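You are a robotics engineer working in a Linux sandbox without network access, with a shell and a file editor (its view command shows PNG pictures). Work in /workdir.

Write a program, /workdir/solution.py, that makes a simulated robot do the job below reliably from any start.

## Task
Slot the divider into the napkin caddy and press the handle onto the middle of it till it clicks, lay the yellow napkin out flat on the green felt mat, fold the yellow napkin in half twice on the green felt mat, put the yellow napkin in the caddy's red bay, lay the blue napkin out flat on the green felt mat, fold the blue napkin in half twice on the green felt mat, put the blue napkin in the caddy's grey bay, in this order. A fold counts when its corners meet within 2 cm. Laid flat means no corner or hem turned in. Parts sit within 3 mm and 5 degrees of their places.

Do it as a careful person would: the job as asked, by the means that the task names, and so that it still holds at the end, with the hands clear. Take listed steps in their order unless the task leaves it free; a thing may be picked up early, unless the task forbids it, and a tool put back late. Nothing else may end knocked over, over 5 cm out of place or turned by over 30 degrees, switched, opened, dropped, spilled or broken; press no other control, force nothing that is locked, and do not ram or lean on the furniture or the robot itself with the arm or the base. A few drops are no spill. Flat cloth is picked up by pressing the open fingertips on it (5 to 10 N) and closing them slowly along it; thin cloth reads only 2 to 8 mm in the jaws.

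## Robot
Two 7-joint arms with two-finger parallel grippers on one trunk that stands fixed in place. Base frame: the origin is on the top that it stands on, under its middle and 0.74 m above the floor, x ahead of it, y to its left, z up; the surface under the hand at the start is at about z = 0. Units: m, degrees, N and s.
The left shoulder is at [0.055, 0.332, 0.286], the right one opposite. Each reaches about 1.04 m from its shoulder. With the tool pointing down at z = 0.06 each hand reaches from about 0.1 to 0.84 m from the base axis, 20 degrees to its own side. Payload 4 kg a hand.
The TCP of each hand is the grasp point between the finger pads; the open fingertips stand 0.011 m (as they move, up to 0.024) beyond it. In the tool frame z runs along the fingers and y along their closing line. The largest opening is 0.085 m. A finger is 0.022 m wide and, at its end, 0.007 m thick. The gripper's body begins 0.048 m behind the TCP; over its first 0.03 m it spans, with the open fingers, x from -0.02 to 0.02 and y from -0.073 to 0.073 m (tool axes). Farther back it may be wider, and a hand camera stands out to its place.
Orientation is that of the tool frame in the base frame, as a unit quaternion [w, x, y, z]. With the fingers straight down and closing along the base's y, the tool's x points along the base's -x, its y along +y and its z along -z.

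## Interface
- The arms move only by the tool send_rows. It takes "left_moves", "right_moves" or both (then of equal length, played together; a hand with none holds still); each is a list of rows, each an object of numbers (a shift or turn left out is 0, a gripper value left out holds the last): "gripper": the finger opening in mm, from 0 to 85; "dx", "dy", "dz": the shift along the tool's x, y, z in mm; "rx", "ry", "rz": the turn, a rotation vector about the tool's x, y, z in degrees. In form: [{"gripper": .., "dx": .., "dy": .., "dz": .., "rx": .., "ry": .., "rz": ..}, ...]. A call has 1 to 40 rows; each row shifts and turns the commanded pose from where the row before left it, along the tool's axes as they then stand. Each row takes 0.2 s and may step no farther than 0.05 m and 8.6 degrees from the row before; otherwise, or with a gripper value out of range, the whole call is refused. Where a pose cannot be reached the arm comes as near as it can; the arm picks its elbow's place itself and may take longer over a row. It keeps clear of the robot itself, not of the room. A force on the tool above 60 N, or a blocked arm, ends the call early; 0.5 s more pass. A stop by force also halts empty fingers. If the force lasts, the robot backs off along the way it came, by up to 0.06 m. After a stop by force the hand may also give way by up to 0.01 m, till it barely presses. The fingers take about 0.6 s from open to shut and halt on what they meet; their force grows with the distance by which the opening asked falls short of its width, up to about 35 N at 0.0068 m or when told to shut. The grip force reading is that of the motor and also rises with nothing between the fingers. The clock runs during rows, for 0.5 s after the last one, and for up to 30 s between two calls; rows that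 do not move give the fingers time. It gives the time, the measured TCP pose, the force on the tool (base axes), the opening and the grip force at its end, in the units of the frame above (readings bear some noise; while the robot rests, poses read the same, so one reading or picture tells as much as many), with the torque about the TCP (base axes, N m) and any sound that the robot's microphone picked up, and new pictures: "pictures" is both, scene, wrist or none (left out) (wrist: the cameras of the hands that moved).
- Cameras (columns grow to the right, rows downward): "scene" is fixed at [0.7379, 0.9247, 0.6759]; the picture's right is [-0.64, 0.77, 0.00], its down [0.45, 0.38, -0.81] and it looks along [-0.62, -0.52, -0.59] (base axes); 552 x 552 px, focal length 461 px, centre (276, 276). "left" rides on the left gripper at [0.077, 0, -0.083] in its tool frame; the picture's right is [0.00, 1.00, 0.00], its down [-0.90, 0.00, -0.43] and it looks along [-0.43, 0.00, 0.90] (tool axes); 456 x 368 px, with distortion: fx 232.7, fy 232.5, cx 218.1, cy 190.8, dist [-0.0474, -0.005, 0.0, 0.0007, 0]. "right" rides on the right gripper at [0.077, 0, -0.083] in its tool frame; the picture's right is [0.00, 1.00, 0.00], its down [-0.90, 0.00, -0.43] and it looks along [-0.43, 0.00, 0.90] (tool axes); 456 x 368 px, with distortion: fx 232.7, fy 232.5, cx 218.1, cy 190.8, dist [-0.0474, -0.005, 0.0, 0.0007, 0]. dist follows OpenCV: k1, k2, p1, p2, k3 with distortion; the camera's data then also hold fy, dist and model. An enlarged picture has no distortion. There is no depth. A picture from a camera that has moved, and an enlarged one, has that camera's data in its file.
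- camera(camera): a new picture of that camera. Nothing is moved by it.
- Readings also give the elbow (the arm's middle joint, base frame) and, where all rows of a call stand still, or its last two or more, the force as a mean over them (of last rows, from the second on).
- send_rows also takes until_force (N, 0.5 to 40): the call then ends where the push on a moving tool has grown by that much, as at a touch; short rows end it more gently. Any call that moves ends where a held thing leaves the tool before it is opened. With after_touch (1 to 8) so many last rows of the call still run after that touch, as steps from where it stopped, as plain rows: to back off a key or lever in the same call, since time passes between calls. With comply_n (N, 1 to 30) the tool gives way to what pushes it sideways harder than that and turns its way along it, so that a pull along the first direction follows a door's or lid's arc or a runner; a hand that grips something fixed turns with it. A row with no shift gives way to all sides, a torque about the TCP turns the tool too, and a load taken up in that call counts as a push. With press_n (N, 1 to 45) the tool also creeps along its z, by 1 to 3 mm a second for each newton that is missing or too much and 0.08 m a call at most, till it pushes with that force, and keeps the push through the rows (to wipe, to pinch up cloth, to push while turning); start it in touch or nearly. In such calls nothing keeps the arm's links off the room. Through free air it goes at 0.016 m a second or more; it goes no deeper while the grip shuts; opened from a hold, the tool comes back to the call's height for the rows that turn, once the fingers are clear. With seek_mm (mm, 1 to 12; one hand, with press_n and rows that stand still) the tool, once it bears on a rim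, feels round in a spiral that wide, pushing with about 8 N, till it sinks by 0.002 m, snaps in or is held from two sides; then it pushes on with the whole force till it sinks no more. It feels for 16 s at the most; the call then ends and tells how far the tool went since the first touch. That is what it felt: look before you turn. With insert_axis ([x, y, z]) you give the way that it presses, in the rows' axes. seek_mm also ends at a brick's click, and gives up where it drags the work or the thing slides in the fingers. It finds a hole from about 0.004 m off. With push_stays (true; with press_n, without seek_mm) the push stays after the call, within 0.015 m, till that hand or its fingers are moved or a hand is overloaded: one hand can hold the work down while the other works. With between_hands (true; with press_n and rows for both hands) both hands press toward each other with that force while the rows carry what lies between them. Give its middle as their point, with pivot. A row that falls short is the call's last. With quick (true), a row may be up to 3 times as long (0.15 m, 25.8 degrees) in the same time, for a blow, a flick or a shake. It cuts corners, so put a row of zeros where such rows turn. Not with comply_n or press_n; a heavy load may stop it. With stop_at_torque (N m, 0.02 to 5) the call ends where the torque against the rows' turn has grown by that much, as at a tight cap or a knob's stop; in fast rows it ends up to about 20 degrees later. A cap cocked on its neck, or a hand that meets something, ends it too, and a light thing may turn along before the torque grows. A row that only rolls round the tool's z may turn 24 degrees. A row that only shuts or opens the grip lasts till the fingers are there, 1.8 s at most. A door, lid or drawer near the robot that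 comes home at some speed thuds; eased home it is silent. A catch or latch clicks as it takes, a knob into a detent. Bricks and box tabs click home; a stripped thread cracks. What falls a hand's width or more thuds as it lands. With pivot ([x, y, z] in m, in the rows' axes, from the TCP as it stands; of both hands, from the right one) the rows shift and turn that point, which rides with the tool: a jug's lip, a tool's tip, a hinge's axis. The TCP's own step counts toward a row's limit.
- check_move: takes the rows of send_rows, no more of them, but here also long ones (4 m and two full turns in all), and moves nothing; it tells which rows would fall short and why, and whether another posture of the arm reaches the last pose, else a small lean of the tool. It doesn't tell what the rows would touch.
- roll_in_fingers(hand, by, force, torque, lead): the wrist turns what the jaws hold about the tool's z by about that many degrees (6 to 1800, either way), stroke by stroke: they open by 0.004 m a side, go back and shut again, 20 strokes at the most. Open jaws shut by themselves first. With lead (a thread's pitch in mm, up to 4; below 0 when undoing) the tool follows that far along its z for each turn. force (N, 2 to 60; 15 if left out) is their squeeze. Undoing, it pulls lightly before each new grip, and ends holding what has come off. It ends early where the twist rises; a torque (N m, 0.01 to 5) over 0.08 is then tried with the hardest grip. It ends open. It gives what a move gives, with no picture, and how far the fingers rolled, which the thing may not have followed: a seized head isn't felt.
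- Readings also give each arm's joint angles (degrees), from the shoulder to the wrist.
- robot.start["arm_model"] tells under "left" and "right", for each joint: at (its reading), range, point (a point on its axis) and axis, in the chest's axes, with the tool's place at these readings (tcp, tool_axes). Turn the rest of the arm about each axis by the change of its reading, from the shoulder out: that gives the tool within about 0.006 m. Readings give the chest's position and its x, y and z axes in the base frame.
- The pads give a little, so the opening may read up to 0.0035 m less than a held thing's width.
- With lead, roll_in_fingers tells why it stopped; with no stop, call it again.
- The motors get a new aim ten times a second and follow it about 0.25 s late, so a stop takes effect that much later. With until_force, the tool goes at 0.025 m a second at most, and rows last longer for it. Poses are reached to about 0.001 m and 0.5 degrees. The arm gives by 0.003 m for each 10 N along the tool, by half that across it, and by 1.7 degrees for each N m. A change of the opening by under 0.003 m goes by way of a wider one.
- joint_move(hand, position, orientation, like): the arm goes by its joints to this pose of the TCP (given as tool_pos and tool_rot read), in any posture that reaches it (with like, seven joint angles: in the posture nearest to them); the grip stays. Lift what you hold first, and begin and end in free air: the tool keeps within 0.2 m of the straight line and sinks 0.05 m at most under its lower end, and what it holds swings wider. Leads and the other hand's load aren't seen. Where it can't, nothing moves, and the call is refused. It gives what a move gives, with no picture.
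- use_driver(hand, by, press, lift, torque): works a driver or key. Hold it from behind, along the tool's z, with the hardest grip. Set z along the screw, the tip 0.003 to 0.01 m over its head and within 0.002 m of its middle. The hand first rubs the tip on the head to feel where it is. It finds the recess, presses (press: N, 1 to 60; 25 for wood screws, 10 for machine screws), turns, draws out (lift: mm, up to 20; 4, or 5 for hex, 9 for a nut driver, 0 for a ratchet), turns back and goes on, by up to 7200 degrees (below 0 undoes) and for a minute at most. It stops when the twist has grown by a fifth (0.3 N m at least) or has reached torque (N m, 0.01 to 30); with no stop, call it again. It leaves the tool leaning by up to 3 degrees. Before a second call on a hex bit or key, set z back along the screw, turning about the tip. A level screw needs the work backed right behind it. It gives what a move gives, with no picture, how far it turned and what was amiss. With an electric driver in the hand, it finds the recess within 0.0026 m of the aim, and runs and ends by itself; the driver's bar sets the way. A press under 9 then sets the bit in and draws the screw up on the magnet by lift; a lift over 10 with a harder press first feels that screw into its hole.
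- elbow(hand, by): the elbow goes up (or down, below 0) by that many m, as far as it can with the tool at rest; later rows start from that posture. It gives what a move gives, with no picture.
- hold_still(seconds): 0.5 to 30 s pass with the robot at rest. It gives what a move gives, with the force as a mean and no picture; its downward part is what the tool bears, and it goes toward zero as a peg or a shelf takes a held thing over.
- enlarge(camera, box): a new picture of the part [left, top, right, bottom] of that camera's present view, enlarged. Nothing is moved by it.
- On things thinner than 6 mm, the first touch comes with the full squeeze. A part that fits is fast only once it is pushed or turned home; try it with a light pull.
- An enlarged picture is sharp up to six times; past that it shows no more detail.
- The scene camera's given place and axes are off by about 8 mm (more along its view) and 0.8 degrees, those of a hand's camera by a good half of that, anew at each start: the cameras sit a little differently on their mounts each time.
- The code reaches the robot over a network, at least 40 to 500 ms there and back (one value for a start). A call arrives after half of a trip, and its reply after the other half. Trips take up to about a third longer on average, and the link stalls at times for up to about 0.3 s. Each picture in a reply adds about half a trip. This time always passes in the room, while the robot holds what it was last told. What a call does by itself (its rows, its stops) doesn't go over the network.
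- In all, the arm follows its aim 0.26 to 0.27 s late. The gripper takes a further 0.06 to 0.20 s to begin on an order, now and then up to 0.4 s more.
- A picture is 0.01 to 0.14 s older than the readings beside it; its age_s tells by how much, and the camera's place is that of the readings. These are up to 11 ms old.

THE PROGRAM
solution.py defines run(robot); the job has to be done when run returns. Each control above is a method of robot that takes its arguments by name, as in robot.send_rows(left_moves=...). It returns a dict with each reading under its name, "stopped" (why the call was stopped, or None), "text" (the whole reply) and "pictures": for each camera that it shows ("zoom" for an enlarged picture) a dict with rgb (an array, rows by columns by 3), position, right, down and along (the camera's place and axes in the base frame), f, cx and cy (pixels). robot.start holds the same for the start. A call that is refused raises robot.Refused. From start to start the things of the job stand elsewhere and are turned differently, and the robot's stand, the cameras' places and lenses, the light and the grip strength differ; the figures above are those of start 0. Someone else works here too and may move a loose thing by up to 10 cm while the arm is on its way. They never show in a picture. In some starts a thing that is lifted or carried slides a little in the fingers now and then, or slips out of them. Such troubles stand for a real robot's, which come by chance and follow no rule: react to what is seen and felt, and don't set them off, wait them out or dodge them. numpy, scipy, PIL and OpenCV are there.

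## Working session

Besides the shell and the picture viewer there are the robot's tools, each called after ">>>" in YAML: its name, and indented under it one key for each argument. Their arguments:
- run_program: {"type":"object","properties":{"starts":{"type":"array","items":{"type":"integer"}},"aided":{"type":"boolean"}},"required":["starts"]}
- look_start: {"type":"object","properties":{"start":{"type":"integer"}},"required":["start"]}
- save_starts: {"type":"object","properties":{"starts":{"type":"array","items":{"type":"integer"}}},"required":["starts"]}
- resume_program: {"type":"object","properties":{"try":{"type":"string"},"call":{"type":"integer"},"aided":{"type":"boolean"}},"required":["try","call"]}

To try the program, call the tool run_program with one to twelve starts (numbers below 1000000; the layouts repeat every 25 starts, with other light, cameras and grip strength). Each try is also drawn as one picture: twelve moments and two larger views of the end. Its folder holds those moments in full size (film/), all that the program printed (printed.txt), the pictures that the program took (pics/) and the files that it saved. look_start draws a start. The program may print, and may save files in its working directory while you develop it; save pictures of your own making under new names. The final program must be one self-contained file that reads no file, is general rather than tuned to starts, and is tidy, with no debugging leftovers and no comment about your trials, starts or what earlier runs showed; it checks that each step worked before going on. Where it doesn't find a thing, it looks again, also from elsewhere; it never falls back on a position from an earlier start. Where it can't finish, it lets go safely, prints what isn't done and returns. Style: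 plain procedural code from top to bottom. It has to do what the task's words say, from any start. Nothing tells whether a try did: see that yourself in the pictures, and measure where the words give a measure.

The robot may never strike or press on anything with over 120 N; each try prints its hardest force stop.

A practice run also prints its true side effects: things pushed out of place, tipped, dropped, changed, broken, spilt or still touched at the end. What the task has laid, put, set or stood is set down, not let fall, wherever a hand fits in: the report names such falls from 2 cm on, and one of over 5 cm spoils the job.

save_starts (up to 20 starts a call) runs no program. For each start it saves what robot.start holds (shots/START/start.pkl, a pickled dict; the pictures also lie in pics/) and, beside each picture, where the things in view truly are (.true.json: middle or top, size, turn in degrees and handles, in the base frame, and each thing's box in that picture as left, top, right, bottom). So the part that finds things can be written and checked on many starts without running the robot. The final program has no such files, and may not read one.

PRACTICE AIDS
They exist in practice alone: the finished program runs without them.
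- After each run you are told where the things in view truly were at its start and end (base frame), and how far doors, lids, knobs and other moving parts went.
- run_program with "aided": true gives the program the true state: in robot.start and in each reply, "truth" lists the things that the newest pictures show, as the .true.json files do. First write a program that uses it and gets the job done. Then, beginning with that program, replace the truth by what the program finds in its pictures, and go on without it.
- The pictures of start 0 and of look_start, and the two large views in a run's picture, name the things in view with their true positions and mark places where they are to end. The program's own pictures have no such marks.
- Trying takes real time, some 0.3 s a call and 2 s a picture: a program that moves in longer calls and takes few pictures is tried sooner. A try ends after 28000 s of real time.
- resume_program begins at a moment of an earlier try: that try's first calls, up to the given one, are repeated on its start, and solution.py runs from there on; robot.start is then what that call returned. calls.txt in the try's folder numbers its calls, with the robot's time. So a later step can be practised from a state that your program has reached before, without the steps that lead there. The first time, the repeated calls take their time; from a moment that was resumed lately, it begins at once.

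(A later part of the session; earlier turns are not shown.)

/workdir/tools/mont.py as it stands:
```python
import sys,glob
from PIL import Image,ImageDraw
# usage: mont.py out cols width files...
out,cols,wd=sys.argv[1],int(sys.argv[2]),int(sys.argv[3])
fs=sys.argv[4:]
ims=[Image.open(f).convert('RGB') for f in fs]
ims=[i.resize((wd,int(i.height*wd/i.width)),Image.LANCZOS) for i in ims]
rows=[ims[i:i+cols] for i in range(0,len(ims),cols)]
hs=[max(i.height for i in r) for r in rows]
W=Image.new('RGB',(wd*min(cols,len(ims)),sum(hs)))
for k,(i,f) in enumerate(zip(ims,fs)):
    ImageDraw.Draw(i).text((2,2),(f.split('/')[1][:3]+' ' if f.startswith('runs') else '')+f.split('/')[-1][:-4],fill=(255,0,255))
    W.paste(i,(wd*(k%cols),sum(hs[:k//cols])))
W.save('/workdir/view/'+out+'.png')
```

```bash
cd /workdir; cat src/90_dev.py; cat src/50_cloth.py; cat tools/b.sh; cat exp/all.py exp/f1.py exp/common.py; cat tools/rows.py; ls runs/050_start408/ runs/050_start408/d
```

```text
# ---------------------------------------------------------------- DEV
import pickle, os, time, traceback, sys
np.set_printoptions(precision=4, suppress=True, linewidth=220)
DEV = {"n": 0, "calls": 0, "truth": {}, "t0": time.time()}
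def dev_log(*a):
    if DEV.get("offline"):
        if DEV["offline"] > 1: print(*a)
        return
    with open("log.txt", "a") as f: print("[%d %.0fs]" % (DEV["calls"], STATE["reply"]["t"]), *[round(float(x), 4) if isinstance(x, (float, np.floating)) else x for x in a], file=f)
def dev_view(view):
    DEV["n"] += 1
    view["id"] = "%03d_%s_%s" % (DEV["calls"], view["camera"], sys._getframe(2).f_code.co_name)
    view["truth"] = dict(DEV["truth"]); view["mat"] = STATE.get("mat"); view["caddy"] = STATE.get("caddy")
    os.makedirs("v", exist_ok=True)
    pickle.dump(view, open("v/%s.pkl" % view["id"], "wb"))
def dev_img(name, rgb):
    if DEV.get("offline"): DEV["img"] = rgb; return
    os.makedirs("d", exist_ok=True)
    cv2.imwrite("d/%03d_%s.png" % (DEV["calls"], name), np.clip(rgb, 0, 255).astype(np.uint8)[:, :, ::-1])
def dev_snap(name, p, half=0.2, camera="scene"):
    p = np.r_[p, 0][:3]
    v = close_up(camera, [p + half * np.array(d) for d in np.r_[np.eye(3), -np.eye(3)]])
    im = v["rgb"].copy()
    for n, t in DEV["truth"].items():
        if n.endswith("napkin"):
            for i, u in enumerate(project(v, t["own_corners"]).astype(int)):
                cv2.circle(im, tuple(map(int, u)), 3, (255, 0, 0), 1); cv2.putText(im, str(i), (int(u[0]) + 4, int(u[1]) - 4), 0, 0.45, (255, 0, 0))
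    dev_img(name, im)
def dev_truth(name, tag=""):
    t = DEV["truth"].get(name)
    if t:
        dev_log("TRUTH", tag, name, *[t[k] for k in ("own_corners", "lies_open", "top_z", "centre", "yaw", "tilt") if k in t])
    return t
def dev_mark(tag):
    dev_log("MARK", tag, "real", round(time.time() - DEV["t0"]))
    pickle.dump({k: v for k, v in STATE.items() if k != "robot"}, open("state_%03d.pkl" % DEV["calls"], "wb"))
class DevRobot:
    def __init__(self, robot):
        self.r = robot; self.start = robot.start; self.Refused = robot.Refused
        DEV["truth"].update({t["name"]: t for t in robot.start.get("truth", [])})
    def __getattr__(self, name):
        def call(**kw):
            r = getattr(self.r, name)(**kw); DEV["calls"] += 1
            DEV["truth"].update({t["name"]: t for t in r.get("truth", [])})
            if "t" in r:
                hs = [h for h in HANDS if h + "_moves" in kw or kw.get("hand") == h]
                st = [f.name for f in traceback.extract_stack()[:-1] if f.filename.endswith("solution.py") and f.name not in ("send", "play", "run")]
                extra = {k: r[k] for k in r if not k.startswith(("left_", "right_", "chest", "stopped")) and "allow" not in k and k not in ("text", "t", "truth", "pictures")}
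                with open("calls.log", "a") as f:
                    print(DEV["calls"], r["t"], ">".join(st[-3:]), [len(v) for k, v in kw.items() if k.endswith("moves")][:1], {k: v for k, v in kw.items() if not k.endswith("moves")} or "",
                          *["%s %s w%.1f F%s j%d/%d" % (h[0].upper(), ",".join("%.1f" % (1000 * x) for x in r[h + "_tool_pos"]), ",".join("%.1f" % x for x in r[h + "_contact_force"]) and 1000 * r[h + "_grip_width"], ",".join("%.1f" % x for x in r[h + "_contact_force"]), r[h + "_joint angles"][1], r[h + "_joint angles"][2]) for h in hs], (r["stopped"] or "")[:110], extra or "", file=f)
            return r
        return call
def dev_resume(robot):
    """Restore the state that was saved at the moment this run resumes from."""
    import glob
    if robot.start.get("t", 1) == 0: return False
    for f in sorted(glob.glob("/workdir/runs/*/state_*.pkl"), reverse=True):
        s = pickle.load(open(f, "rb"))
        if -0.3 < robot.start["t"] - s["reply"]["t"] < 6 and all(np.allclose(s["reply"][h + "_joint angles"], robot.start[h + "_joint angles"], atol=0.8) for h in HANDS):
            STATE.update(s); STATE.update(robot=robot, reply=robot.start); DEV["calls"] = int(f[-7:-4]); dev_log("RESUMED", f); return True
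    raise SystemExit("no state %s" % {k: v for k, v in robot.start.items() if k == "t" or "joint" in k})
def dev_napkin(name, nap, colour, picks=(), tips=None, truth=None):
    im = np.clip(nap["rgb"] * 1.4, 0, 255).astype(np.uint8).copy()
    px = lambda p: tuple(int(v) for v in cell_of(nap, np.asarray(p)[:2]))
    for p in nap["outline"][::4]: im[px(p)[::-1]] = (255, 255, 255)
    for t in tips if tips is not None else tips_of(nap):
        cv2.circle(im, px(t["at"]), 2, (0, 255, 255), 1)
        cv2.putText(im, "%d" % (100 * t["score"] if "score" in t else t["angle"]), px(t["at"] - 0.018 * t["inward"] + [-0.008, 0.004]), 0, 0.38, (0, 255, 255))
    t = (truth or DEV["truth"]).get(colour + " napkin")
    for i, c in enumerate(t["own_corners"] if t else []):
        cv2.circle(im, px(c), 4, (255, 0, 0), 1); cv2.putText(im, str(i), px(np.array(c) + [0.005, -0.003, 0]), 0, 0.45, (255, 0, 0))
    for p in picks: cv2.drawMarker(im, px(p), (255, 0, 255), cv2.MARKER_TILTED_CROSS, 8, 2)
    c = np.clip(cell_of(nap, (nap["outline"].min(0) + nap["outline"].max(0)) / 2), 200, max(200, len(im) - 200))
    dev_img(name, im[c[1] - 200:c[1] + 200, c[0] - 200:c[0] + 200])
def dev_tips(tag, hands=HANDS, half=0.05):
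    for h in hands:
        p, r = measured(h); dev_snap(tag + h[0], p + 0.024 * r[:, 2] + 0.015 * r[:, 0], half, h)
def dev_fit(name, views, pose, share):
    dev_log("fit", name, pose[0], round(heading(pose[1][:, 0]), 2), "tilt", round(np.degrees(pose[1][2, 0]), 2), round(share, 2))
    for j, v in enumerate(views):
        im = np.clip(v["rgb"] * 1.3, 0, 255).astype(np.uint8)
        for (i, w, line, sights, count), miss in zip(*DEV["seen"]):
            if w is v:
                a, b = project(v, pose[0] + line @ pose[1].T)
                for u in (a, b): cv2.circle(im, tuple(int(round(x)) for x in u), 2, (0, 128, 255), 1)
                for u, m in zip(project(v, v["pos"] + sights @ v["axes"]), miss):
                    cv2.circle(im, tuple(int(round(x)) for x in u), 1, (0, 255, 0) if abs(m) < 1.2 else (255, 0, 255), -1)
        dev_img("fit%s%d" % (name, j), im)
def dev_error():
    e = sys.exc_info()
    dev_log("ERROR", repr(e[1]), " > ".join("%s:%d" % (f.name, f.lineno) for f in traceback.extract_tb(e[2])[-5:]))
def dev_pairs(colour):
    c = np.array(dev_truth(colour + " napkin")["own_corners"]); return sorted(int(1000 * np.linalg.norm(c[i] - c[j])) for i in range(4) for j in range(i))
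def dev_look(colour, napkin, memory):
    p = dev_pairs(colour); dev_mark("look")
    if memory["stage"]:
        dev_log("NOTE", "F%d@%d" % (memory["stage"], DEV["calls"]), *(p[:2] if memory["stage"] == 1 else p[-1:])); dev_napkin("fold%d" % memory["stage"], napkin, colour, tips=[])
    if STATE["reply"]["t"] > DEV.get("until", 1e9) + 100 * bool(memory["stage"]): raise TimeoutError
def dev_bay(colour):
    b = bay_of(colour)[0]; look_down("left", b, 0.3); dev_snap("bay", np.r_[b, 0.01], 0.11, "left"); dev_snap("bayside", np.r_[b, 0.02], 0.1)
    dev_log("NOTE", "BAY", DEV.get("end", 0), dev_pairs(colour)[-1])
job = run
# ---------------------------------------------------------------- seeing a napkin

CELL = 0.001
SIDE = 0.272
NAPKINS = ("yellow", "blue")


def beyond_mat(points):
    """How far points lie beyond the mat's edge; below 0 they are on it."""
    middle, axes = STATE["mat"]
    return (np.abs((np.asarray(points)[..., :2] - middle[:2]) @ axes[:2, :2]) - MAT_HALF[:2]).max(-1)


def hull_mask(view, points, grid):
    """Which cells of a level grid lie behind the convex body round these points, as seen by a camera."""
    mask = np.zeros(view["free"].shape, np.uint8)
    cv2.fillConvexPoly(mask, cv2.convexHull(project(view, points).round().astype(np.int32)), 1)
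    return sample(dict(view, free=mask), grid)[1]


def napkin_in(view, colour, middle, half=0.3, z=MAT_TOP + 0.002):
    """The napkin as seen from above: picture, mask and outline (anticlockwise, a point each mm), or None."""
    grid = level_grid(middle, half, z, CELL)
    rgb, seen = sample(view, grid)
    seen &= ~hull_mask(view, np.concatenate([corners_of(box[:2], box[2] + 0.003) for box in STATE["obstacles"]]), grid)
    smooth = cv2.GaussianBlur(rgb, (0, 0), 0.8)
    dyed = opened(coloured(smooth, colour) & seen, 1)
    body = largest(opened(closed(dyed, 5), 3))
    if body.sum() < 2500:
        return None
    near = cv2.dilate(body.astype(np.uint8), disc(8)) > 0
    mask = closed(dyed & near, 5)
    felt = opened(coloured(smooth, "felt") & seen, 2)
    if felt.sum() > 500:
        on_mat = beyond_mat(grid) < -0.004
        light = on_mat & near & seen & (smooth[..., 0] > 1.7 * np.median(smooth[felt][:, 0])) & closed(mask, 12)
        mask = (mask & ~on_mat) | closed((dyed & near) | light, 2)
    mask = ndimage.binary_fill_holes(largest(opened(mask, 1)))
    contour = max(cv2.findContours(mask.astype(np.uint8), cv2.RETR_EXTERNAL, cv2.CHAIN_APPROX_NONE)[0], key=len)[::-1, 0]
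    line = ndimage.gaussian_filter1d(grid[contour[:, 1], contour[:, 0], :2], 1.2, axis=0, mode="wrap")
    length = np.r_[0, np.cumsum(np.linalg.norm(np.diff(line, axis=0), axis=1))]
    outline = np.stack([np.interp(np.arange(0, length[-1], CELL), length, c) for c in line.T], 1)
    tint = np.subtract(*chroma(smooth))
    hidden = cv2.erode(seen.astype(np.uint8), disc(3), borderValue=0) == 0
    others = opened(coloured(smooth, NAPKINS[colour == "yellow"]) | coloured(smooth, "teal"), 3) & seen
    return {"rgb": rgb, "mask": mask, "origin": grid[0, 0, :2], "outline": outline, "middle": grid[mask][:, :2].mean(0),
            "area": mask.sum() * CELL ** 2, "hidden": hidden, "whole": (mask & hidden).sum() < 12, "eye": view["pos"],
            "paleness": 1 - tint / np.median(tint[mask]), "others": grid[others][::20, :2]}


def cell_of(napkin, xy):
    return np.clip(np.round((np.asarray(xy) - napkin["origin"]) / CELL).astype(int), 0, len(napkin["mask"]) - 1)


def value_at(napkin, name, xy):
    cell = cell_of(napkin, xy)
    return napkin[name][cell[..., 1], cell[..., 0]]


def inward_at(napkin, point):
    """The way from a point of the outline into the cloth."""
    cloth = napkin["origin"] + 2 * CELL * np.argwhere(napkin["mask"][::2, ::2])[:, ::-1]
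    return unit(cloth[np.linalg.norm(cloth - point, axis=1) < 0.04].mean(0) - point)


def tips_of(napkin):
    """The outline's convex points, each with its chance of being one of the napkin's own corners.

    The stripes keep farther from a corner than from any other point of the hem.
    """
    line = napkin["outline"]

    def bend(span):
        ahead, behind = np.roll(line, -span, 0) - line, line - np.roll(line, span, 0)
        return wrap(np.degrees(np.arctan2(ahead[:, 1], ahead[:, 0]) - np.arctan2(behind[:, 1], behind[:, 0])))

    inner = cv2.erode(napkin["mask"].astype(np.uint8), disc(4)) > 0
    stripes = napkin["origin"] + CELL * np.argwhere(inner & (napkin["paleness"] > 0.3))[:, ::-1]
    sharp = bend(6) + bend(16)
    tips = []
    for i in np.flatnonzero((sharp == ndimage.maximum_filter1d(sharp, 21, mode="wrap")) & (sharp > 55)):
        sides = [unit(line[(i + 24 * way) % len(line)] - line[(i + 4 * way) % len(line)]) for way in (1, -1)]
        angle = np.degrees(np.arccos(np.clip(sides[0] @ sides[1], -1, 1)))
        plain = np.linalg.norm(stripes - line[i], axis=1).min(initial=0.04)
        chance = np.interp(plain, (0.018, 0.027), (0.15, 0.65)) * np.interp(sharp[i], (70, 140), (0.15, 1))
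        inward = inward_at(napkin, line[i])
        if not value_at(napkin, "hidden", line[i]):
            tips.append({"at": line[i], "index": i, "inward": inward, "angle": angle, "score": chance,
                         "grasp": line[i] + np.interp(angle, (50, 80), (0.031, 0.025)) * inward})
    return tips


def look_at_napkin(colour, near=None):
    """Look down on the napkin with the hand that is better placed; search for it if it is not near the given point."""
    middle, yaw, looks = STATE["mat"][0][:2], 0, 0
    for lookout in middle + np.array([[0, -0.2], [0, -0.2], [0.05, 0], [0.05, -0.4], [-0.15, -0.3], [0.05, 0.1], [0.05, 0]]):
        if near is None:
            travel(REST, grip=85)
            napkin = napkin_in(snapshot("scene"), colour, middle - (0.1, 0.15), 0.38)
            near = lookout if napkin is None else napkin["middle"]
        hand = "left" if near[1] > 0.27 else "right"
        napkin = napkin_in(look_down(hand, near, 0.46 if hand == "left" else 0.38, yaw), colour, near)
        if napkin is None:
            near = None
            continue
        low, high, looks = napkin["outline"].min(0) - 0.02, napkin["outline"].max(0) + 0.02, looks + 1
        if napkin["whole"] or looks > 1:
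            box = [[x, y, 0] for x in (low[0], high[0]) for y in (low[1], high[1])]
            return napkin_in(close_up(hand, box), colour, (low + high) / 2) or napkin
        near, yaw = (low + high) / 2, 90 * (high - low)[::-1].argmax() * (-1 if hand == "left" else 1)
    raise Setback(f"the {colour} napkin is not in sight")


cd /workdir; (echo "import glob; VAR=max(int(f.split('/')[-1][:3]) for f in glob.glob('/workdir/runs/*') if glob.glob(f+'/film.png'))-$(ls runs | tail -n 1 | cut -c1-3 | sed 's/^0*//')"; cat exp/common.py exp/$1.py) > /tmp/main.py; python3 tools/build.py dev /tmp/main.py; rm -f view/a.png; date +%T
def run(robot):
    robot=DevRobot(robot)
    k=int(robot.start['pictures']['scene']['rgb'].sum());DEV['until']=640;DEV['end']=180*(k%2)
    try: job(robot)
    except Exception: dev_error()
def run(robot):
    robot=DevRobot(robot);dev_resume(robot);which()
    v=[dict(off=0.015),dict(off=0.008,depth=0.022),dict(off=0.008,depth=0.042)][VAR];DEV.update(v);dev_log('VAR',v)
    try:
        nap=look_at_napkin(DEV['colour'],flat_middle())
        if nap['area']>0.055: nap=top('fold1',first_fold(square_round_napkin(nap)[0]),False)
        top('fold2',second_fold(*rectangle_of(nap,90)))
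    except Exception: dev_error()
def top(tag,near=None,side=True):
    colour=DEV['colour']
    nap=look_at_napkin(colour,STATE['mat'][0][:2] if near is None else near);dev_napkin(tag,nap,colour,tips=[])
    if side: dev_snap('side',np.r_[nap['middle'],0.0],0.05+0.3*np.ptp(nap['outline'],axis=0).max())
    c=np.array(dev_truth(colour+' napkin',tag)['own_corners']);dev_log('PAIRS',sorted(int(1000*np.linalg.norm(c[i]-c[j])) for i in range(4) for j in range(i)),*rectangle_of(nap,0));dev_mark(tag)
    return nap
def which():
    snapshot('scene');DEV['colour']=min(NAPKINS,key=lambda c:np.linalg.norm(DEV['truth'].get(c+' napkin',{'centre':[9,9,9]})['centre']-STATE['mat'][0]))
def dump_yellow():
    snapshot('scene');c=DEV['truth']['yellow napkin']['centre'];to=STATE['caddy'][0][:2]+(0.03,0.06)
    ways=fit_ways({'left':[stance(c,z,0) for z in (0.003,0.1,0.32)]+[stance((0.36,0.5),0.34,0),stance(to,0.34,0),stance(to,0.14,0)]},[(40,20,0)]+[(40,20,20)]*5)[1]
    pinch(ways,70,8);move(stages(ways,1));set_grip(['left'],85)
import sys,glob,cv2,numpy as np,re
# rows.py RUN width pattern starts...
P,w,pat=sys.argv[1],int(sys.argv[2]),sys.argv[3];rows=[]
for s in sys.argv[4:] or [r.split('start')[-1] for r in sorted(glob.glob(f'/workdir/runs/{P}_*'))]:
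    s,*rg=s.split(':');F=[f for f in sorted(glob.glob(f'/workdir/runs/{P}_start{s}/d/*.png'),key=lambda f:int(f.split('/')[-1].split('_')[0])) if re.search(pat,f.split('/')[-1])]
    if rg: F=[f for f in F if int(rg[0])<=int(f.split('/')[-1].split('_')[0])<=int(rg[1])]
    T=[]
    for f in F:
        im=cv2.imread(f);k=w/max(im.shape[:2]);im=cv2.resize(im,None,fx=k,fy=k,interpolation=cv2.INTER_AREA);t=np.zeros((w,w,3),np.uint8);t[:im.shape[0],:im.shape[1]]=im[:w,:w]
        cv2.putText(t,s+' '+f.split('/')[-1][:-4],(2,11),0,0.38,(255,0,255));T.append(t)
    rows.append(T)
n=min(max(map(len,rows)),1900//w)
if max(map(len,rows))<=n//2 or max(map(len,rows))*2<=1900//w: n=(1900//w)//max(map(len,rows))*max(map(len,rows));rows=[sum(rows,[])]
L=[T[i:i+n] for T in rows for i in range(0,len(T),n)];n=max(map(len,L))
cv2.imwrite('/workdir/view/a.png',np.vstack([np.hstack(T+[0*T[0]]*(n-len(T))) for T in L]))
runs/050_start408/:
calls.log
calls.txt
d
film
film.png
log.txt
pics
printed.txt
solution.py
state_021.pkl
state_057.pkl
state_079.pkl
state_084.pkl
state_095.pkl
state_109.pkl
state_122.pkl
state_130.pkl
state_142.pkl
state_152.pkl
state_162.pkl
state_174.pkl
state_185.pkl
state_196.pkl
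state_209.pkl
state_221.pkl
state_234.pkl
state_242.pkl
state_250.pkl
state_260.pkl
state_268.pkl
state_279.pkl
state_291.pkl
state_302.pkl
v

runs/050_start408/d:
027_fitdivider0.png
030_fitdivider0.png
049_fitheld0.png
055_fitseated0.png
062_handle.png
065_handle.png
077_pressed.png
084_pick.png
095_pick.png
103_hang.png
109_pick.png
116_hang.png
122_slide.png
130_flat.png
142_fold1.png
147_shutl.png
152_fold2.png
157_shutl.png
162_fold2.png
167_shutl.png
169_laid.png
174_fold2.png
174_pick.png
185_pick.png
196_pick.png
203_hang.png
209_pick.png
221_pick.png
228_hang.png
234_slide.png
242_slide.png
250_stroke.png
260_slide.png
268_flat.png
279_fold1.png
284_shutl.png
286_laid.png
291_fold2.png
291_pick.png
```

```bash
cd /workdir; python3 tools/rows.py 050 240 'fold1|shutl|laid|fold2' 405 411 421 422 408
```

```text
(no output)
```

View /workdir/view/a.png

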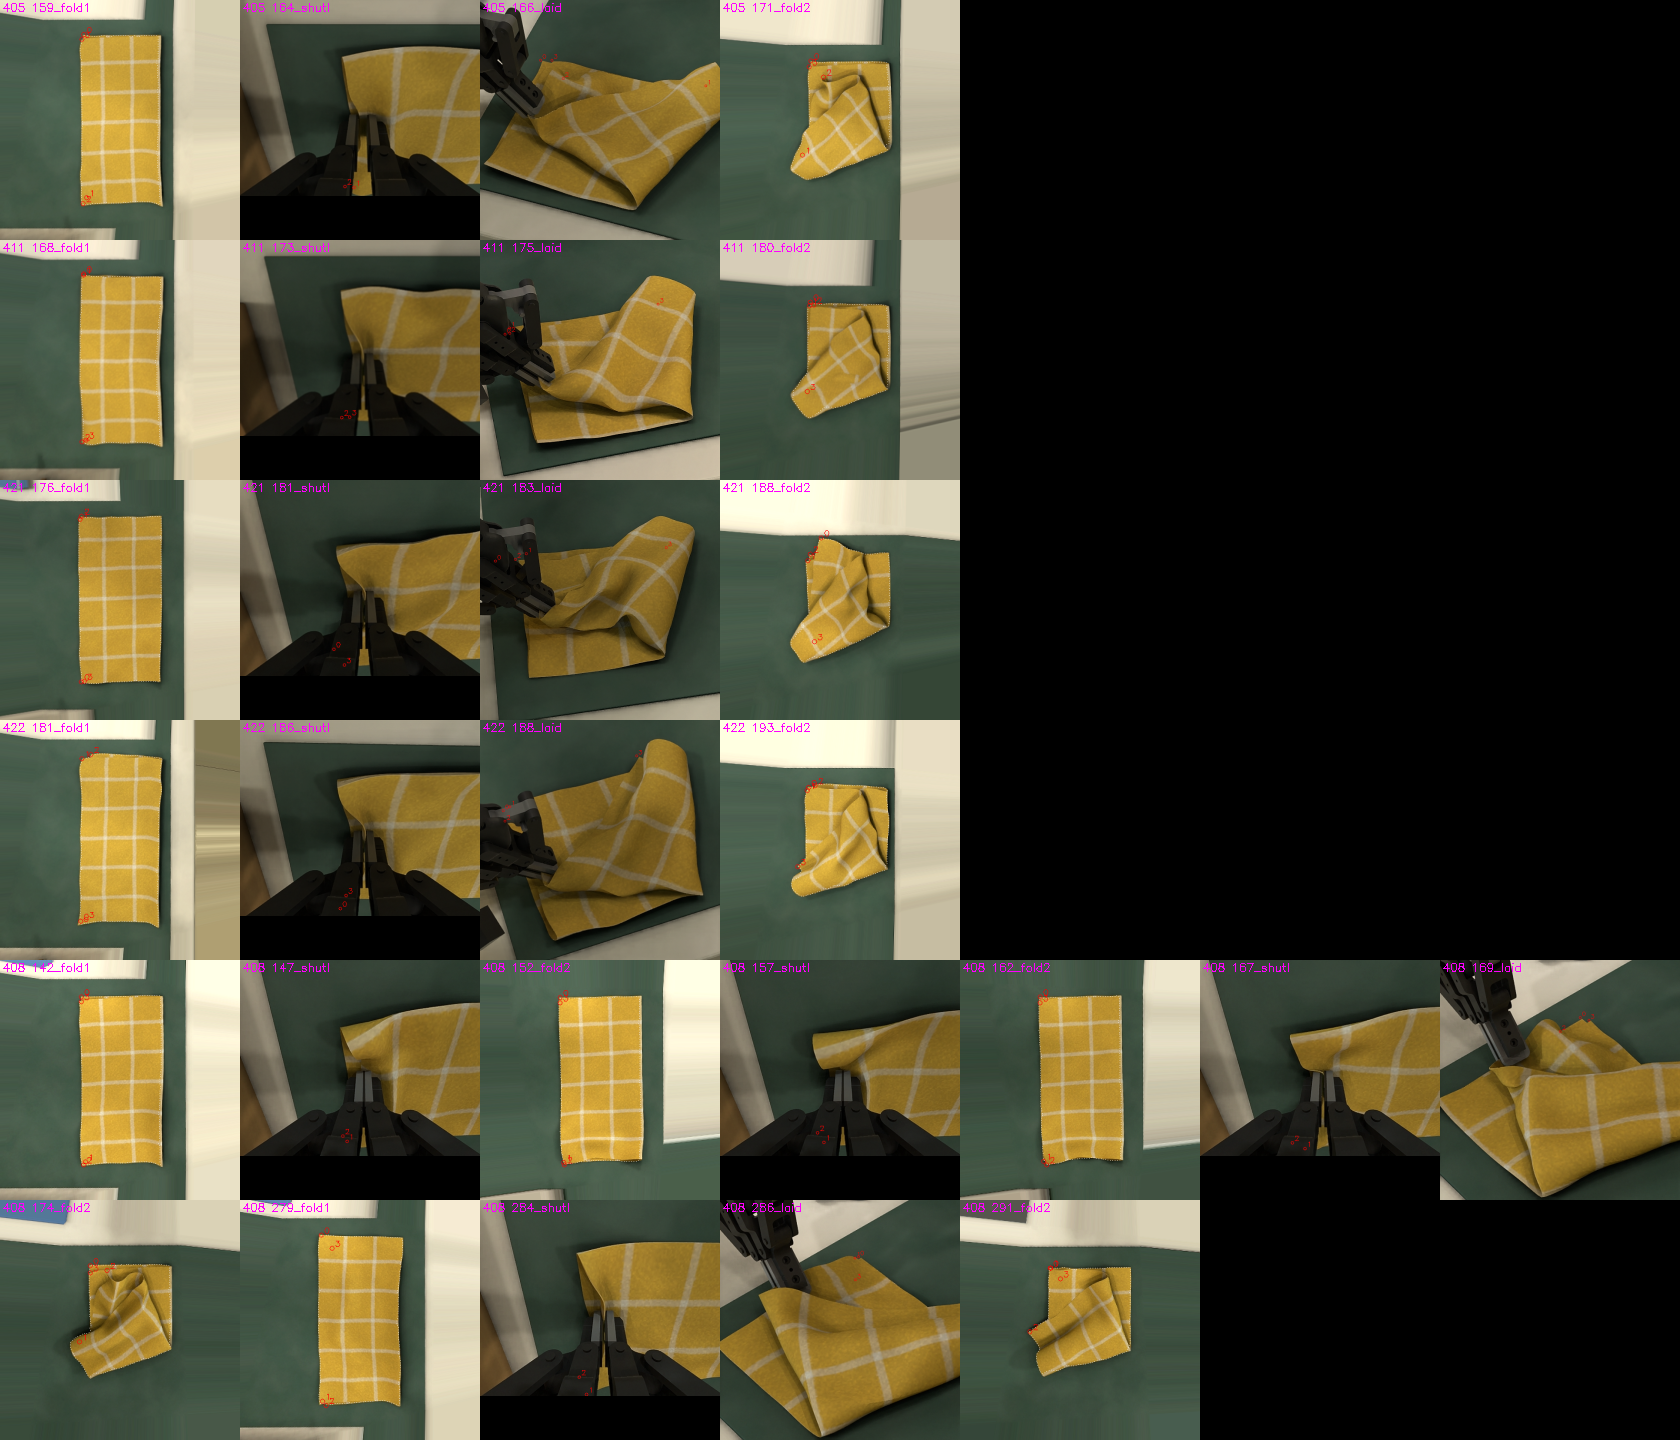

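```bash
cd /workdir; ls runs | tail -n 22; sed -n '/^def edge_stances/,/^def bay_of/p;' runs/048_start312/solution.py | head -70; grep -n "take_edge\|plough" runs/048_start312/solution.py
```

```text
041_start318
041_start323
042_start312
043_start312
044_start312
045_start312
046_start312
047_start312
048_start312
049_start312
050_start400
050_start401
050_start403
050_start404
050_start405
050_start408
050_start411
050_start413
050_start416
050_start419
050_start421
050_start422
def edge_stances(edge, inward, depth):
    """Where the left hand touches down and hovers to take an edge: one fingertip on the cloth, the other just beside it."""
    return [stance(edge + (depth / 2 - 0.005) * inward, z, heading(inward) + 90, 3 * inward) for z in (MAT_TOP, 0.07)]


def take_edge(ways, inward, depth):
    """One fingertip holds the cloth down while the other slides in on the mat and turns all layers of the edge up against it."""
    width = 1000 * depth + 10
    touch_down(ways, width, 6)
    step = STATE["aim"]["left"][1].T @ np.r_[inward, 0] * (width / 2 - 3) / 7
    rows = [dict(zip(("gripper", "dx", "dy", "dz"), (float(mm), *step.tolist()))) for mm in np.linspace(width, 0, 8)[1:]]
    send({"left": rows + [{"dz": 0.0}] * 3}, press_n=6)
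    dev_tips("shut", ["left"], 0.07)  # DEV
    check_hold(ways)


def second_fold(middle, course, half):
    """Take the doubled napkin's end toward +y and turn it over onto the other end."""
    back, depth = toward(course), DEV.get("depth", 0.03)
    arm = half[0] - depth
    middle = middle + DEV.get('off', 0) * toward(course - 90)
    arc = [(0.75 * arm, 0.42 * arm, -25), (0.1 * arm, 0.88 * arm, -5), (-0.55 * arm, 0.7 * arm, 20), (0.012 - arm, 0.04, 35), (0.004 - arm, 0.022, 40),
           (-0.03 - arm, 0.024, 40), (-0.045 - arm, 0.07, 40)]
    wanted = edge_stances(middle + half[0] * back, -back, depth) + [stance(middle + s * back, z, heading(-back) + 90, pitch * back) for s, z, pitch in arc]
    cost, ways = fit_ways({"left": wanted}, [(0, 5, 0), (5, 10, 5)] + [(0, 6, 8)] * 7)
    dev_log("fold2", cost, *[np.round(np.array(w)[[0, 3, 6], 3:]).astype(int).tolist() for w in ways.values()])  # DEV
    take_edge(ways, -back, depth)
    move(stages(ways, 2, 4), step=0.015)  # DEV
    dev_snap("mid", np.r_[middle, 0.04], 0.12); dev_truth(DEV["colour"] + " napkin", "mid")  # DEV
    move(stages(ways, 4, -2), step=0.015)
    dev_snap("laid", np.r_[middle - 0.06 * back, 0.02], 0.11); dev_tips("laid", ["left"], 0.08); dev_truth(DEV["colour"] + " napkin", "laid")  # DEV
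    check_hold(ways)
    let_go(stages(ways, -2))
    return middle - half[0] / 2 * back


# ---------------------------------------------------------------- the job

def clear_hands():
    """Set down over the table what the hands hold, let go of it, and lift them."""
    holding = [hand for hand in HANDS if STATE["grip"][hand] == 0 and opening(hand) > 0.0005]
    back = max([0] + [present(hand)[0] - STATE["mat"][0][0] - 0.1 for hand in holding if present(hand)[2] > 0.05])
    if back > 0 and STATE["fitted"] == 2:
        play({hand: track_through([present(hand), present(hand) - [back, 0, 0, 0, 0, 0]]) for hand in HANDS}, step=0.02)
    if holding:
        play({hand: track_through([present(hand), at_height(present(hand), min(0.015, present(hand)[2]))]) for hand in holding},
             step=0.005, until_force=6)
    for hand in holding:
        set_grip([hand], min(85, 1000 * opening(hand) + 25))
    play({hand: track_through([present(hand), at_height(present(hand), max(0.13, present(hand)[2]))]) for hand in HANDS}, step=0.02)


def attempt(step, *arguments):
    """What a step gives, or None if it meets a setback; then the hands let go."""
    try:
        return step(*arguments)
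    except (Setback, STATE["robot"].Refused) as setback:
        dev_error()  # DEV
        print("Setback:", setback)
    for _ in range(3):
        try:
            clear_hands()
            break
        except (Setback, STATE["robot"].Refused) as setback:
            dev_error()  # DEV
            print("Setback while letting go:", setback)
    return None


def succeeds(step, *arguments):
1431:def take_edge(ways, inward, depth):
1452:    take_edge(ways, -back, depth)
```

```bash
cd /workdir; for r in 047_start312 048_start312; do echo $r; grep -n "take_edge\|plough\|second_fold" runs/$r/calls.log | cut -c1-200; grep plan runs/$r/log.txt; done; for s in 405 411 408; do echo $s; grep "take_edge\|second_fold" runs/050_start$s/calls.log | head -7| cut -c1-200; grep "plan second" runs/050_start$s/log.txt; done
```

```text
047_start312
2:126 301.4 take_edge>touch_down>travel [11]  L 313.8,546.8,92.2 w40.1 F0.4,0.1,0.5 j25/-9 R 349.5,-99.5,244.6 w40.6 F-0.7,-0.6,0.9 j12/1  
3:127 303.4 take_edge>touch_down>move [7]  L 313.6,545.9,29.7 w40.1 F0.2,0.0,-0.1 j34/-7  
4:128 304.6 second_fold>take_edge>touch_down [3] {'press_n': 6} L 313.9,547.2,26.3 w40.5 F-2.4,0.3,6.3 j35/-6  
5:129 307.3 second_fold>take_edge [10] {'press_n': 6} L 314.5,531.2,28.7 w6.1 F-0.8,2.5,4.5 j34/-6  
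6:131 310.8 second_fold>move [14]  L 314.7,427.3,119.1 w1.4 F-0.5,-0.7,0.3 j15/-13  
7:133 314.8 second_fold>move [16]  L 314.4,296.5,41.8 w1.4 F-0.9,-0.2,0.9 j43/7  
8:136 316.3 second_fold>let_go>set_grip [2]  L 314.4,296.5,41.9 w27.5 F-0.5,0.5,0.1 j43/7  
9:137 318.3 second_fold>let_go>move [7]  L 314.6,248.0,89.7 w27.5 F0.1,0.6,0.0 j37/4  
048_start312
2:126 301.3 take_edge>touch_down>travel [11]  L 306.8,551.0,91.7 w32.5 F-1.1,0.3,-0.6 j25/-9 R 348.9,-99.4,244.5 w31.4 F-0.6,0.1,-0.2 j12/1  
3:127 303.4 take_edge>touch_down>move [7]  L 306.8,551.0,29.2 w32.5 F0.2,-0.3,0.1 j34/-6  
4:128 304.6 second_fold>take_edge>touch_down [3] {'press_n': 6} L 306.9,550.9,27.2 w32.5 F-1.4,0.9,7.2 j34/-6  
5:129 307.2 second_fold>take_edge [10] {'press_n': 6} L 307.4,539.1,30.6 w6.7 F0.2,1.8,7.5 j33/-6  
6:131 311.0 second_fold>move [15]  L 305.7,428.1,126.2 w1.7 F-0.6,1.2,0.3 j13/-15  
7:133 315.0 second_fold>move [16]  L 306.6,287.7,41.4 w1.7 F-0.8,0.0,0.4 j43/5  
8:136 316.7 second_fold>let_go>set_grip [2]  L 306.6,287.8,41.4 w27.6 F0.2,-0.4,0.0 j43/5  
9:137 318.7 second_fold>let_go>move [7]  L 306.2,239.9,90.1 w27.6 F0.2,-0.3,-0.4 j37/2  
405
160 417.7 take_edge>touch_down>travel [12]  L 309.1,551.1,94.1 w32.9 F0.2,-0.1,-0.1 j25/-9 R 350.2,-99.9,245.2 w32.5 F0.4,0.1,-1.0 j13/-18  
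161 419.9 take_edge>touch_down>move [7]  L 310.0,551.9,29.7 w32.9 F0.1,-0.5,-0.2 j34/-6  
162 421.4 second_fold>take_edge>touch_down [3] {'press_n': 6} L 310.3,551.9,27.2 w32.9 F-2.1,-1.6,7.5 j35/-6  
163 424.2 advance>second_fold>take_edge [10] {'press_n': 6} L 311.5,540.0,30.6 w6.6 F0.2,2.7,7.2 j34/-7  
165 430.7 advance>second_fold>move [26]  L 307.1,285.8,41.5 w1.4 F1.0,1.1,-0.3 j43/5  
167 432.8 second_fold>let_go>set_grip [2]  L 307.1,285.7,41.6 w27.8 F0.4,0.3,-0.4 j43/5  
168 435.0 second_fold>let_go>move [7]  L 306.4,239.7,89.0 w27.8 F0.1,-0.1,0.0 j37/3  
[159 413s] plan second_fold 1.9998 [[360, 0, -3], [360, 0, 0], [360, 0, 40]]
411
169 420.1 take_edge>touch_down>travel [12]  L 304.8,551.7,95.5 w32.8 F0.3,0.6,0.3 j24/7 R 349.9,-100.1,244.0 w32.7 F1.0,-0.4,-0.1 j13/-18  
170 422.2 take_edge>touch_down>move [7]  L 306.6,551.2,30.6 w32.8 F-0.8,0.1,-0.6 j33/4  
171 423.5 second_fold>take_edge>touch_down [3] {'press_n': 6} L 306.2,551.9,27.3 w32.8 F-0.3,-1.2,7.8 j34/4  
172 426.2 advance>second_fold>take_edge [10] {'press_n': 6} L 307.0,540.6,28.5 w2.0 F0.2,2.6,7.2 j33/3  
174 432.5 advance>second_fold>move [27]  L 307.0,286.7,40.6 w2.0 F-0.2,0.3,0.3 j45/19  
176 434.3 second_fold>let_go>set_grip [2]  L 307.0,286.7,40.7 w28.3 F-0.2,-0.1,0.1 j45/19  
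177 436.4 second_fold>let_go>move [7]  L 306.7,241.4,89.5 w28.3 F-0.7,-0.1,1.4 j38/18  
[168 416s] plan second_fold 1.9843 [[360, 0, -3], [360, 0, 0], [360, 0, 40]]
408
143 339.1 take_edge>touch_down>travel [12]  L 339.1,500.6,93.6 w33.3 F-0.1,0.6,-0.4 j26/-22 R 350.8,-99.7,243.8 w33.8 F-0.1,0.1,1.0 j13/-14  
144 341.2 take_edge>touch_down>move [7]  L 337.8,500.7,30.1 w33.3 F0.7,0.1,0.2 j35/-15  
145 342.5 second_fold>take_edge>touch_down [3] {'press_n': 6} L 337.7,501.1,27.0 w33.7 F-2.1,-0.4,7.2 j35/-15  
146 345.1 advance>second_fold>take_edge [10] {'press_n': 6} L 338.6,488.4,28.6 w0.0 F-1.8,1.2,7.8 j34/-15  
153 355.7 take_edge>touch_down>travel [9]  L 343.0,497.1,94.0 w33.1 F-0.6,0.7,-0.7 j25/-18 R 349.4,-99.6,244.6 w33.0 F0.0,0.0,1.4 j13/-14  
154 357.7 take_edge>touch_down>move [7]  L 342.7,497.4,29.0 w33.1 F0.3,-0.1,-0.1 j34/-12  
155 358.9 second_fold>take_edge>touch_down [3] {'press_n': 6} L 342.5,497.6,27.2 w33.1 F-1.4,-0.6,6.8 j35/-12  
[142 335s] plan second_fold 8.2954 [[360, 0, -3], [360, 0, -5], [360, 2, 40]]
[152 352s] plan second_fold 7.5162 [[359, 0, -3], [359, 0, -5], [359, 3, 40]]
[162 369s] plan second_fold 7.0791 [[359, 0, -3], [359, 0, -5], [359, 3, 40]]
[279 661s] plan second_fold 7.7124 [[360, 0, -3], [360, 0, -5], [360, 2, 40]]
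```

```bash
cd /workdir; python3 tools/mont.py a 4 450 runs/050_start405/d/164_shutl.png runs/050_start411/d/173_shutl.png runs/050_start408/d/147_shutl.png runs/048_start312/d/*shutl.png runs/047_start312/d/*shutl.png runs/048_start312/d/*mid.png runs/048_start312/d/*laid.png runs/046_start312/d/*fold1.png; ls runs/050_start405/film; grep -h TRUTH runs/046_start312/log.txt | head -3; for s in 405 411 421 422 408; do grep -B2 "NOTE F1" runs/050_start$s/log.txt | grep TRUTH; done
```

```text
00_0s.png
01_22s.png
02_65s.png
03_88s.png
04_116s.png
05_153s.png
06_207s.png
07_268s.png
08_338s.png
09_418s.png
10_583s.png
11_665s.png
[121 295s] TRUTH fold1 blue napkin [[0.234, 0.554, 0.007], [0.234, 0.281, 0.01], [0.237, 0.285, 0.004], [0.242, 0.559, 0.004]] 0.5 0.019 [0.3, 0.417, 0.005]
[128 308s] TRUTH mid blue napkin [[0.243, 0.435, 0.121], [0.234, 0.284, 0.009], [0.237, 0.286, 0.004], [0.275, 0.461, 0.109]] 0.34 0.121 [0.3, 0.392, 0.028]
[131 312s] TRUTH laid blue napkin [[0.239, 0.288, 0.031], [0.235, 0.283, 0.01], [0.237, 0.286, 0.004], [0.253, 0.301, 0.05]] 0.27 0.05 [0.299, 0.348, 0.009]
[159 413s] TRUTH  yellow napkin [[0.236, 0.276, 0.004], [0.241, 0.548, 0.007], [0.235, 0.558, 0.007], [0.233, 0.284, 0.004]] 0.5 0.017 [0.299, 0.416, 0.005]
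[168 416s] TRUTH  yellow napkin [[0.235, 0.275, 0.004], [0.235, 0.277, 0.011], [0.232, 0.555, 0.004], [0.239, 0.552, 0.005]] 0.5 0.018 [0.297, 0.416, 0.005]
[176 437s] TRUTH  yellow napkin [[0.264, 0.554, 0.004], [0.262, 0.283, 0.008], [0.264, 0.278, 0.006], [0.269, 0.553, 0.004]] 0.52 0.019 [0.327, 0.416, 0.005]
[181 439s] TRUTH  yellow napkin [[0.236, 0.553, 0.014], [0.238, 0.282, 0.004], [0.253, 0.275, 0.004], [0.245, 0.55, 0.005]] 0.51 0.02 [0.304, 0.415, 0.006]
[142 335s] TRUTH  yellow napkin [[0.261, 0.229, 0.004], [0.268, 0.504, 0.006], [0.265, 0.509, 0.007], [0.261, 0.237, 0.008]] 0.51 0.017 [0.327, 0.368, 0.005]
[279 661s] TRUTH  yellow napkin [[0.262, 0.228, 0.008], [0.264, 0.505, 0.013], [0.27, 0.512, 0.004], [0.28, 0.25, 0.004]] 0.52 0.02 [0.326, 0.369, 0.005]
```

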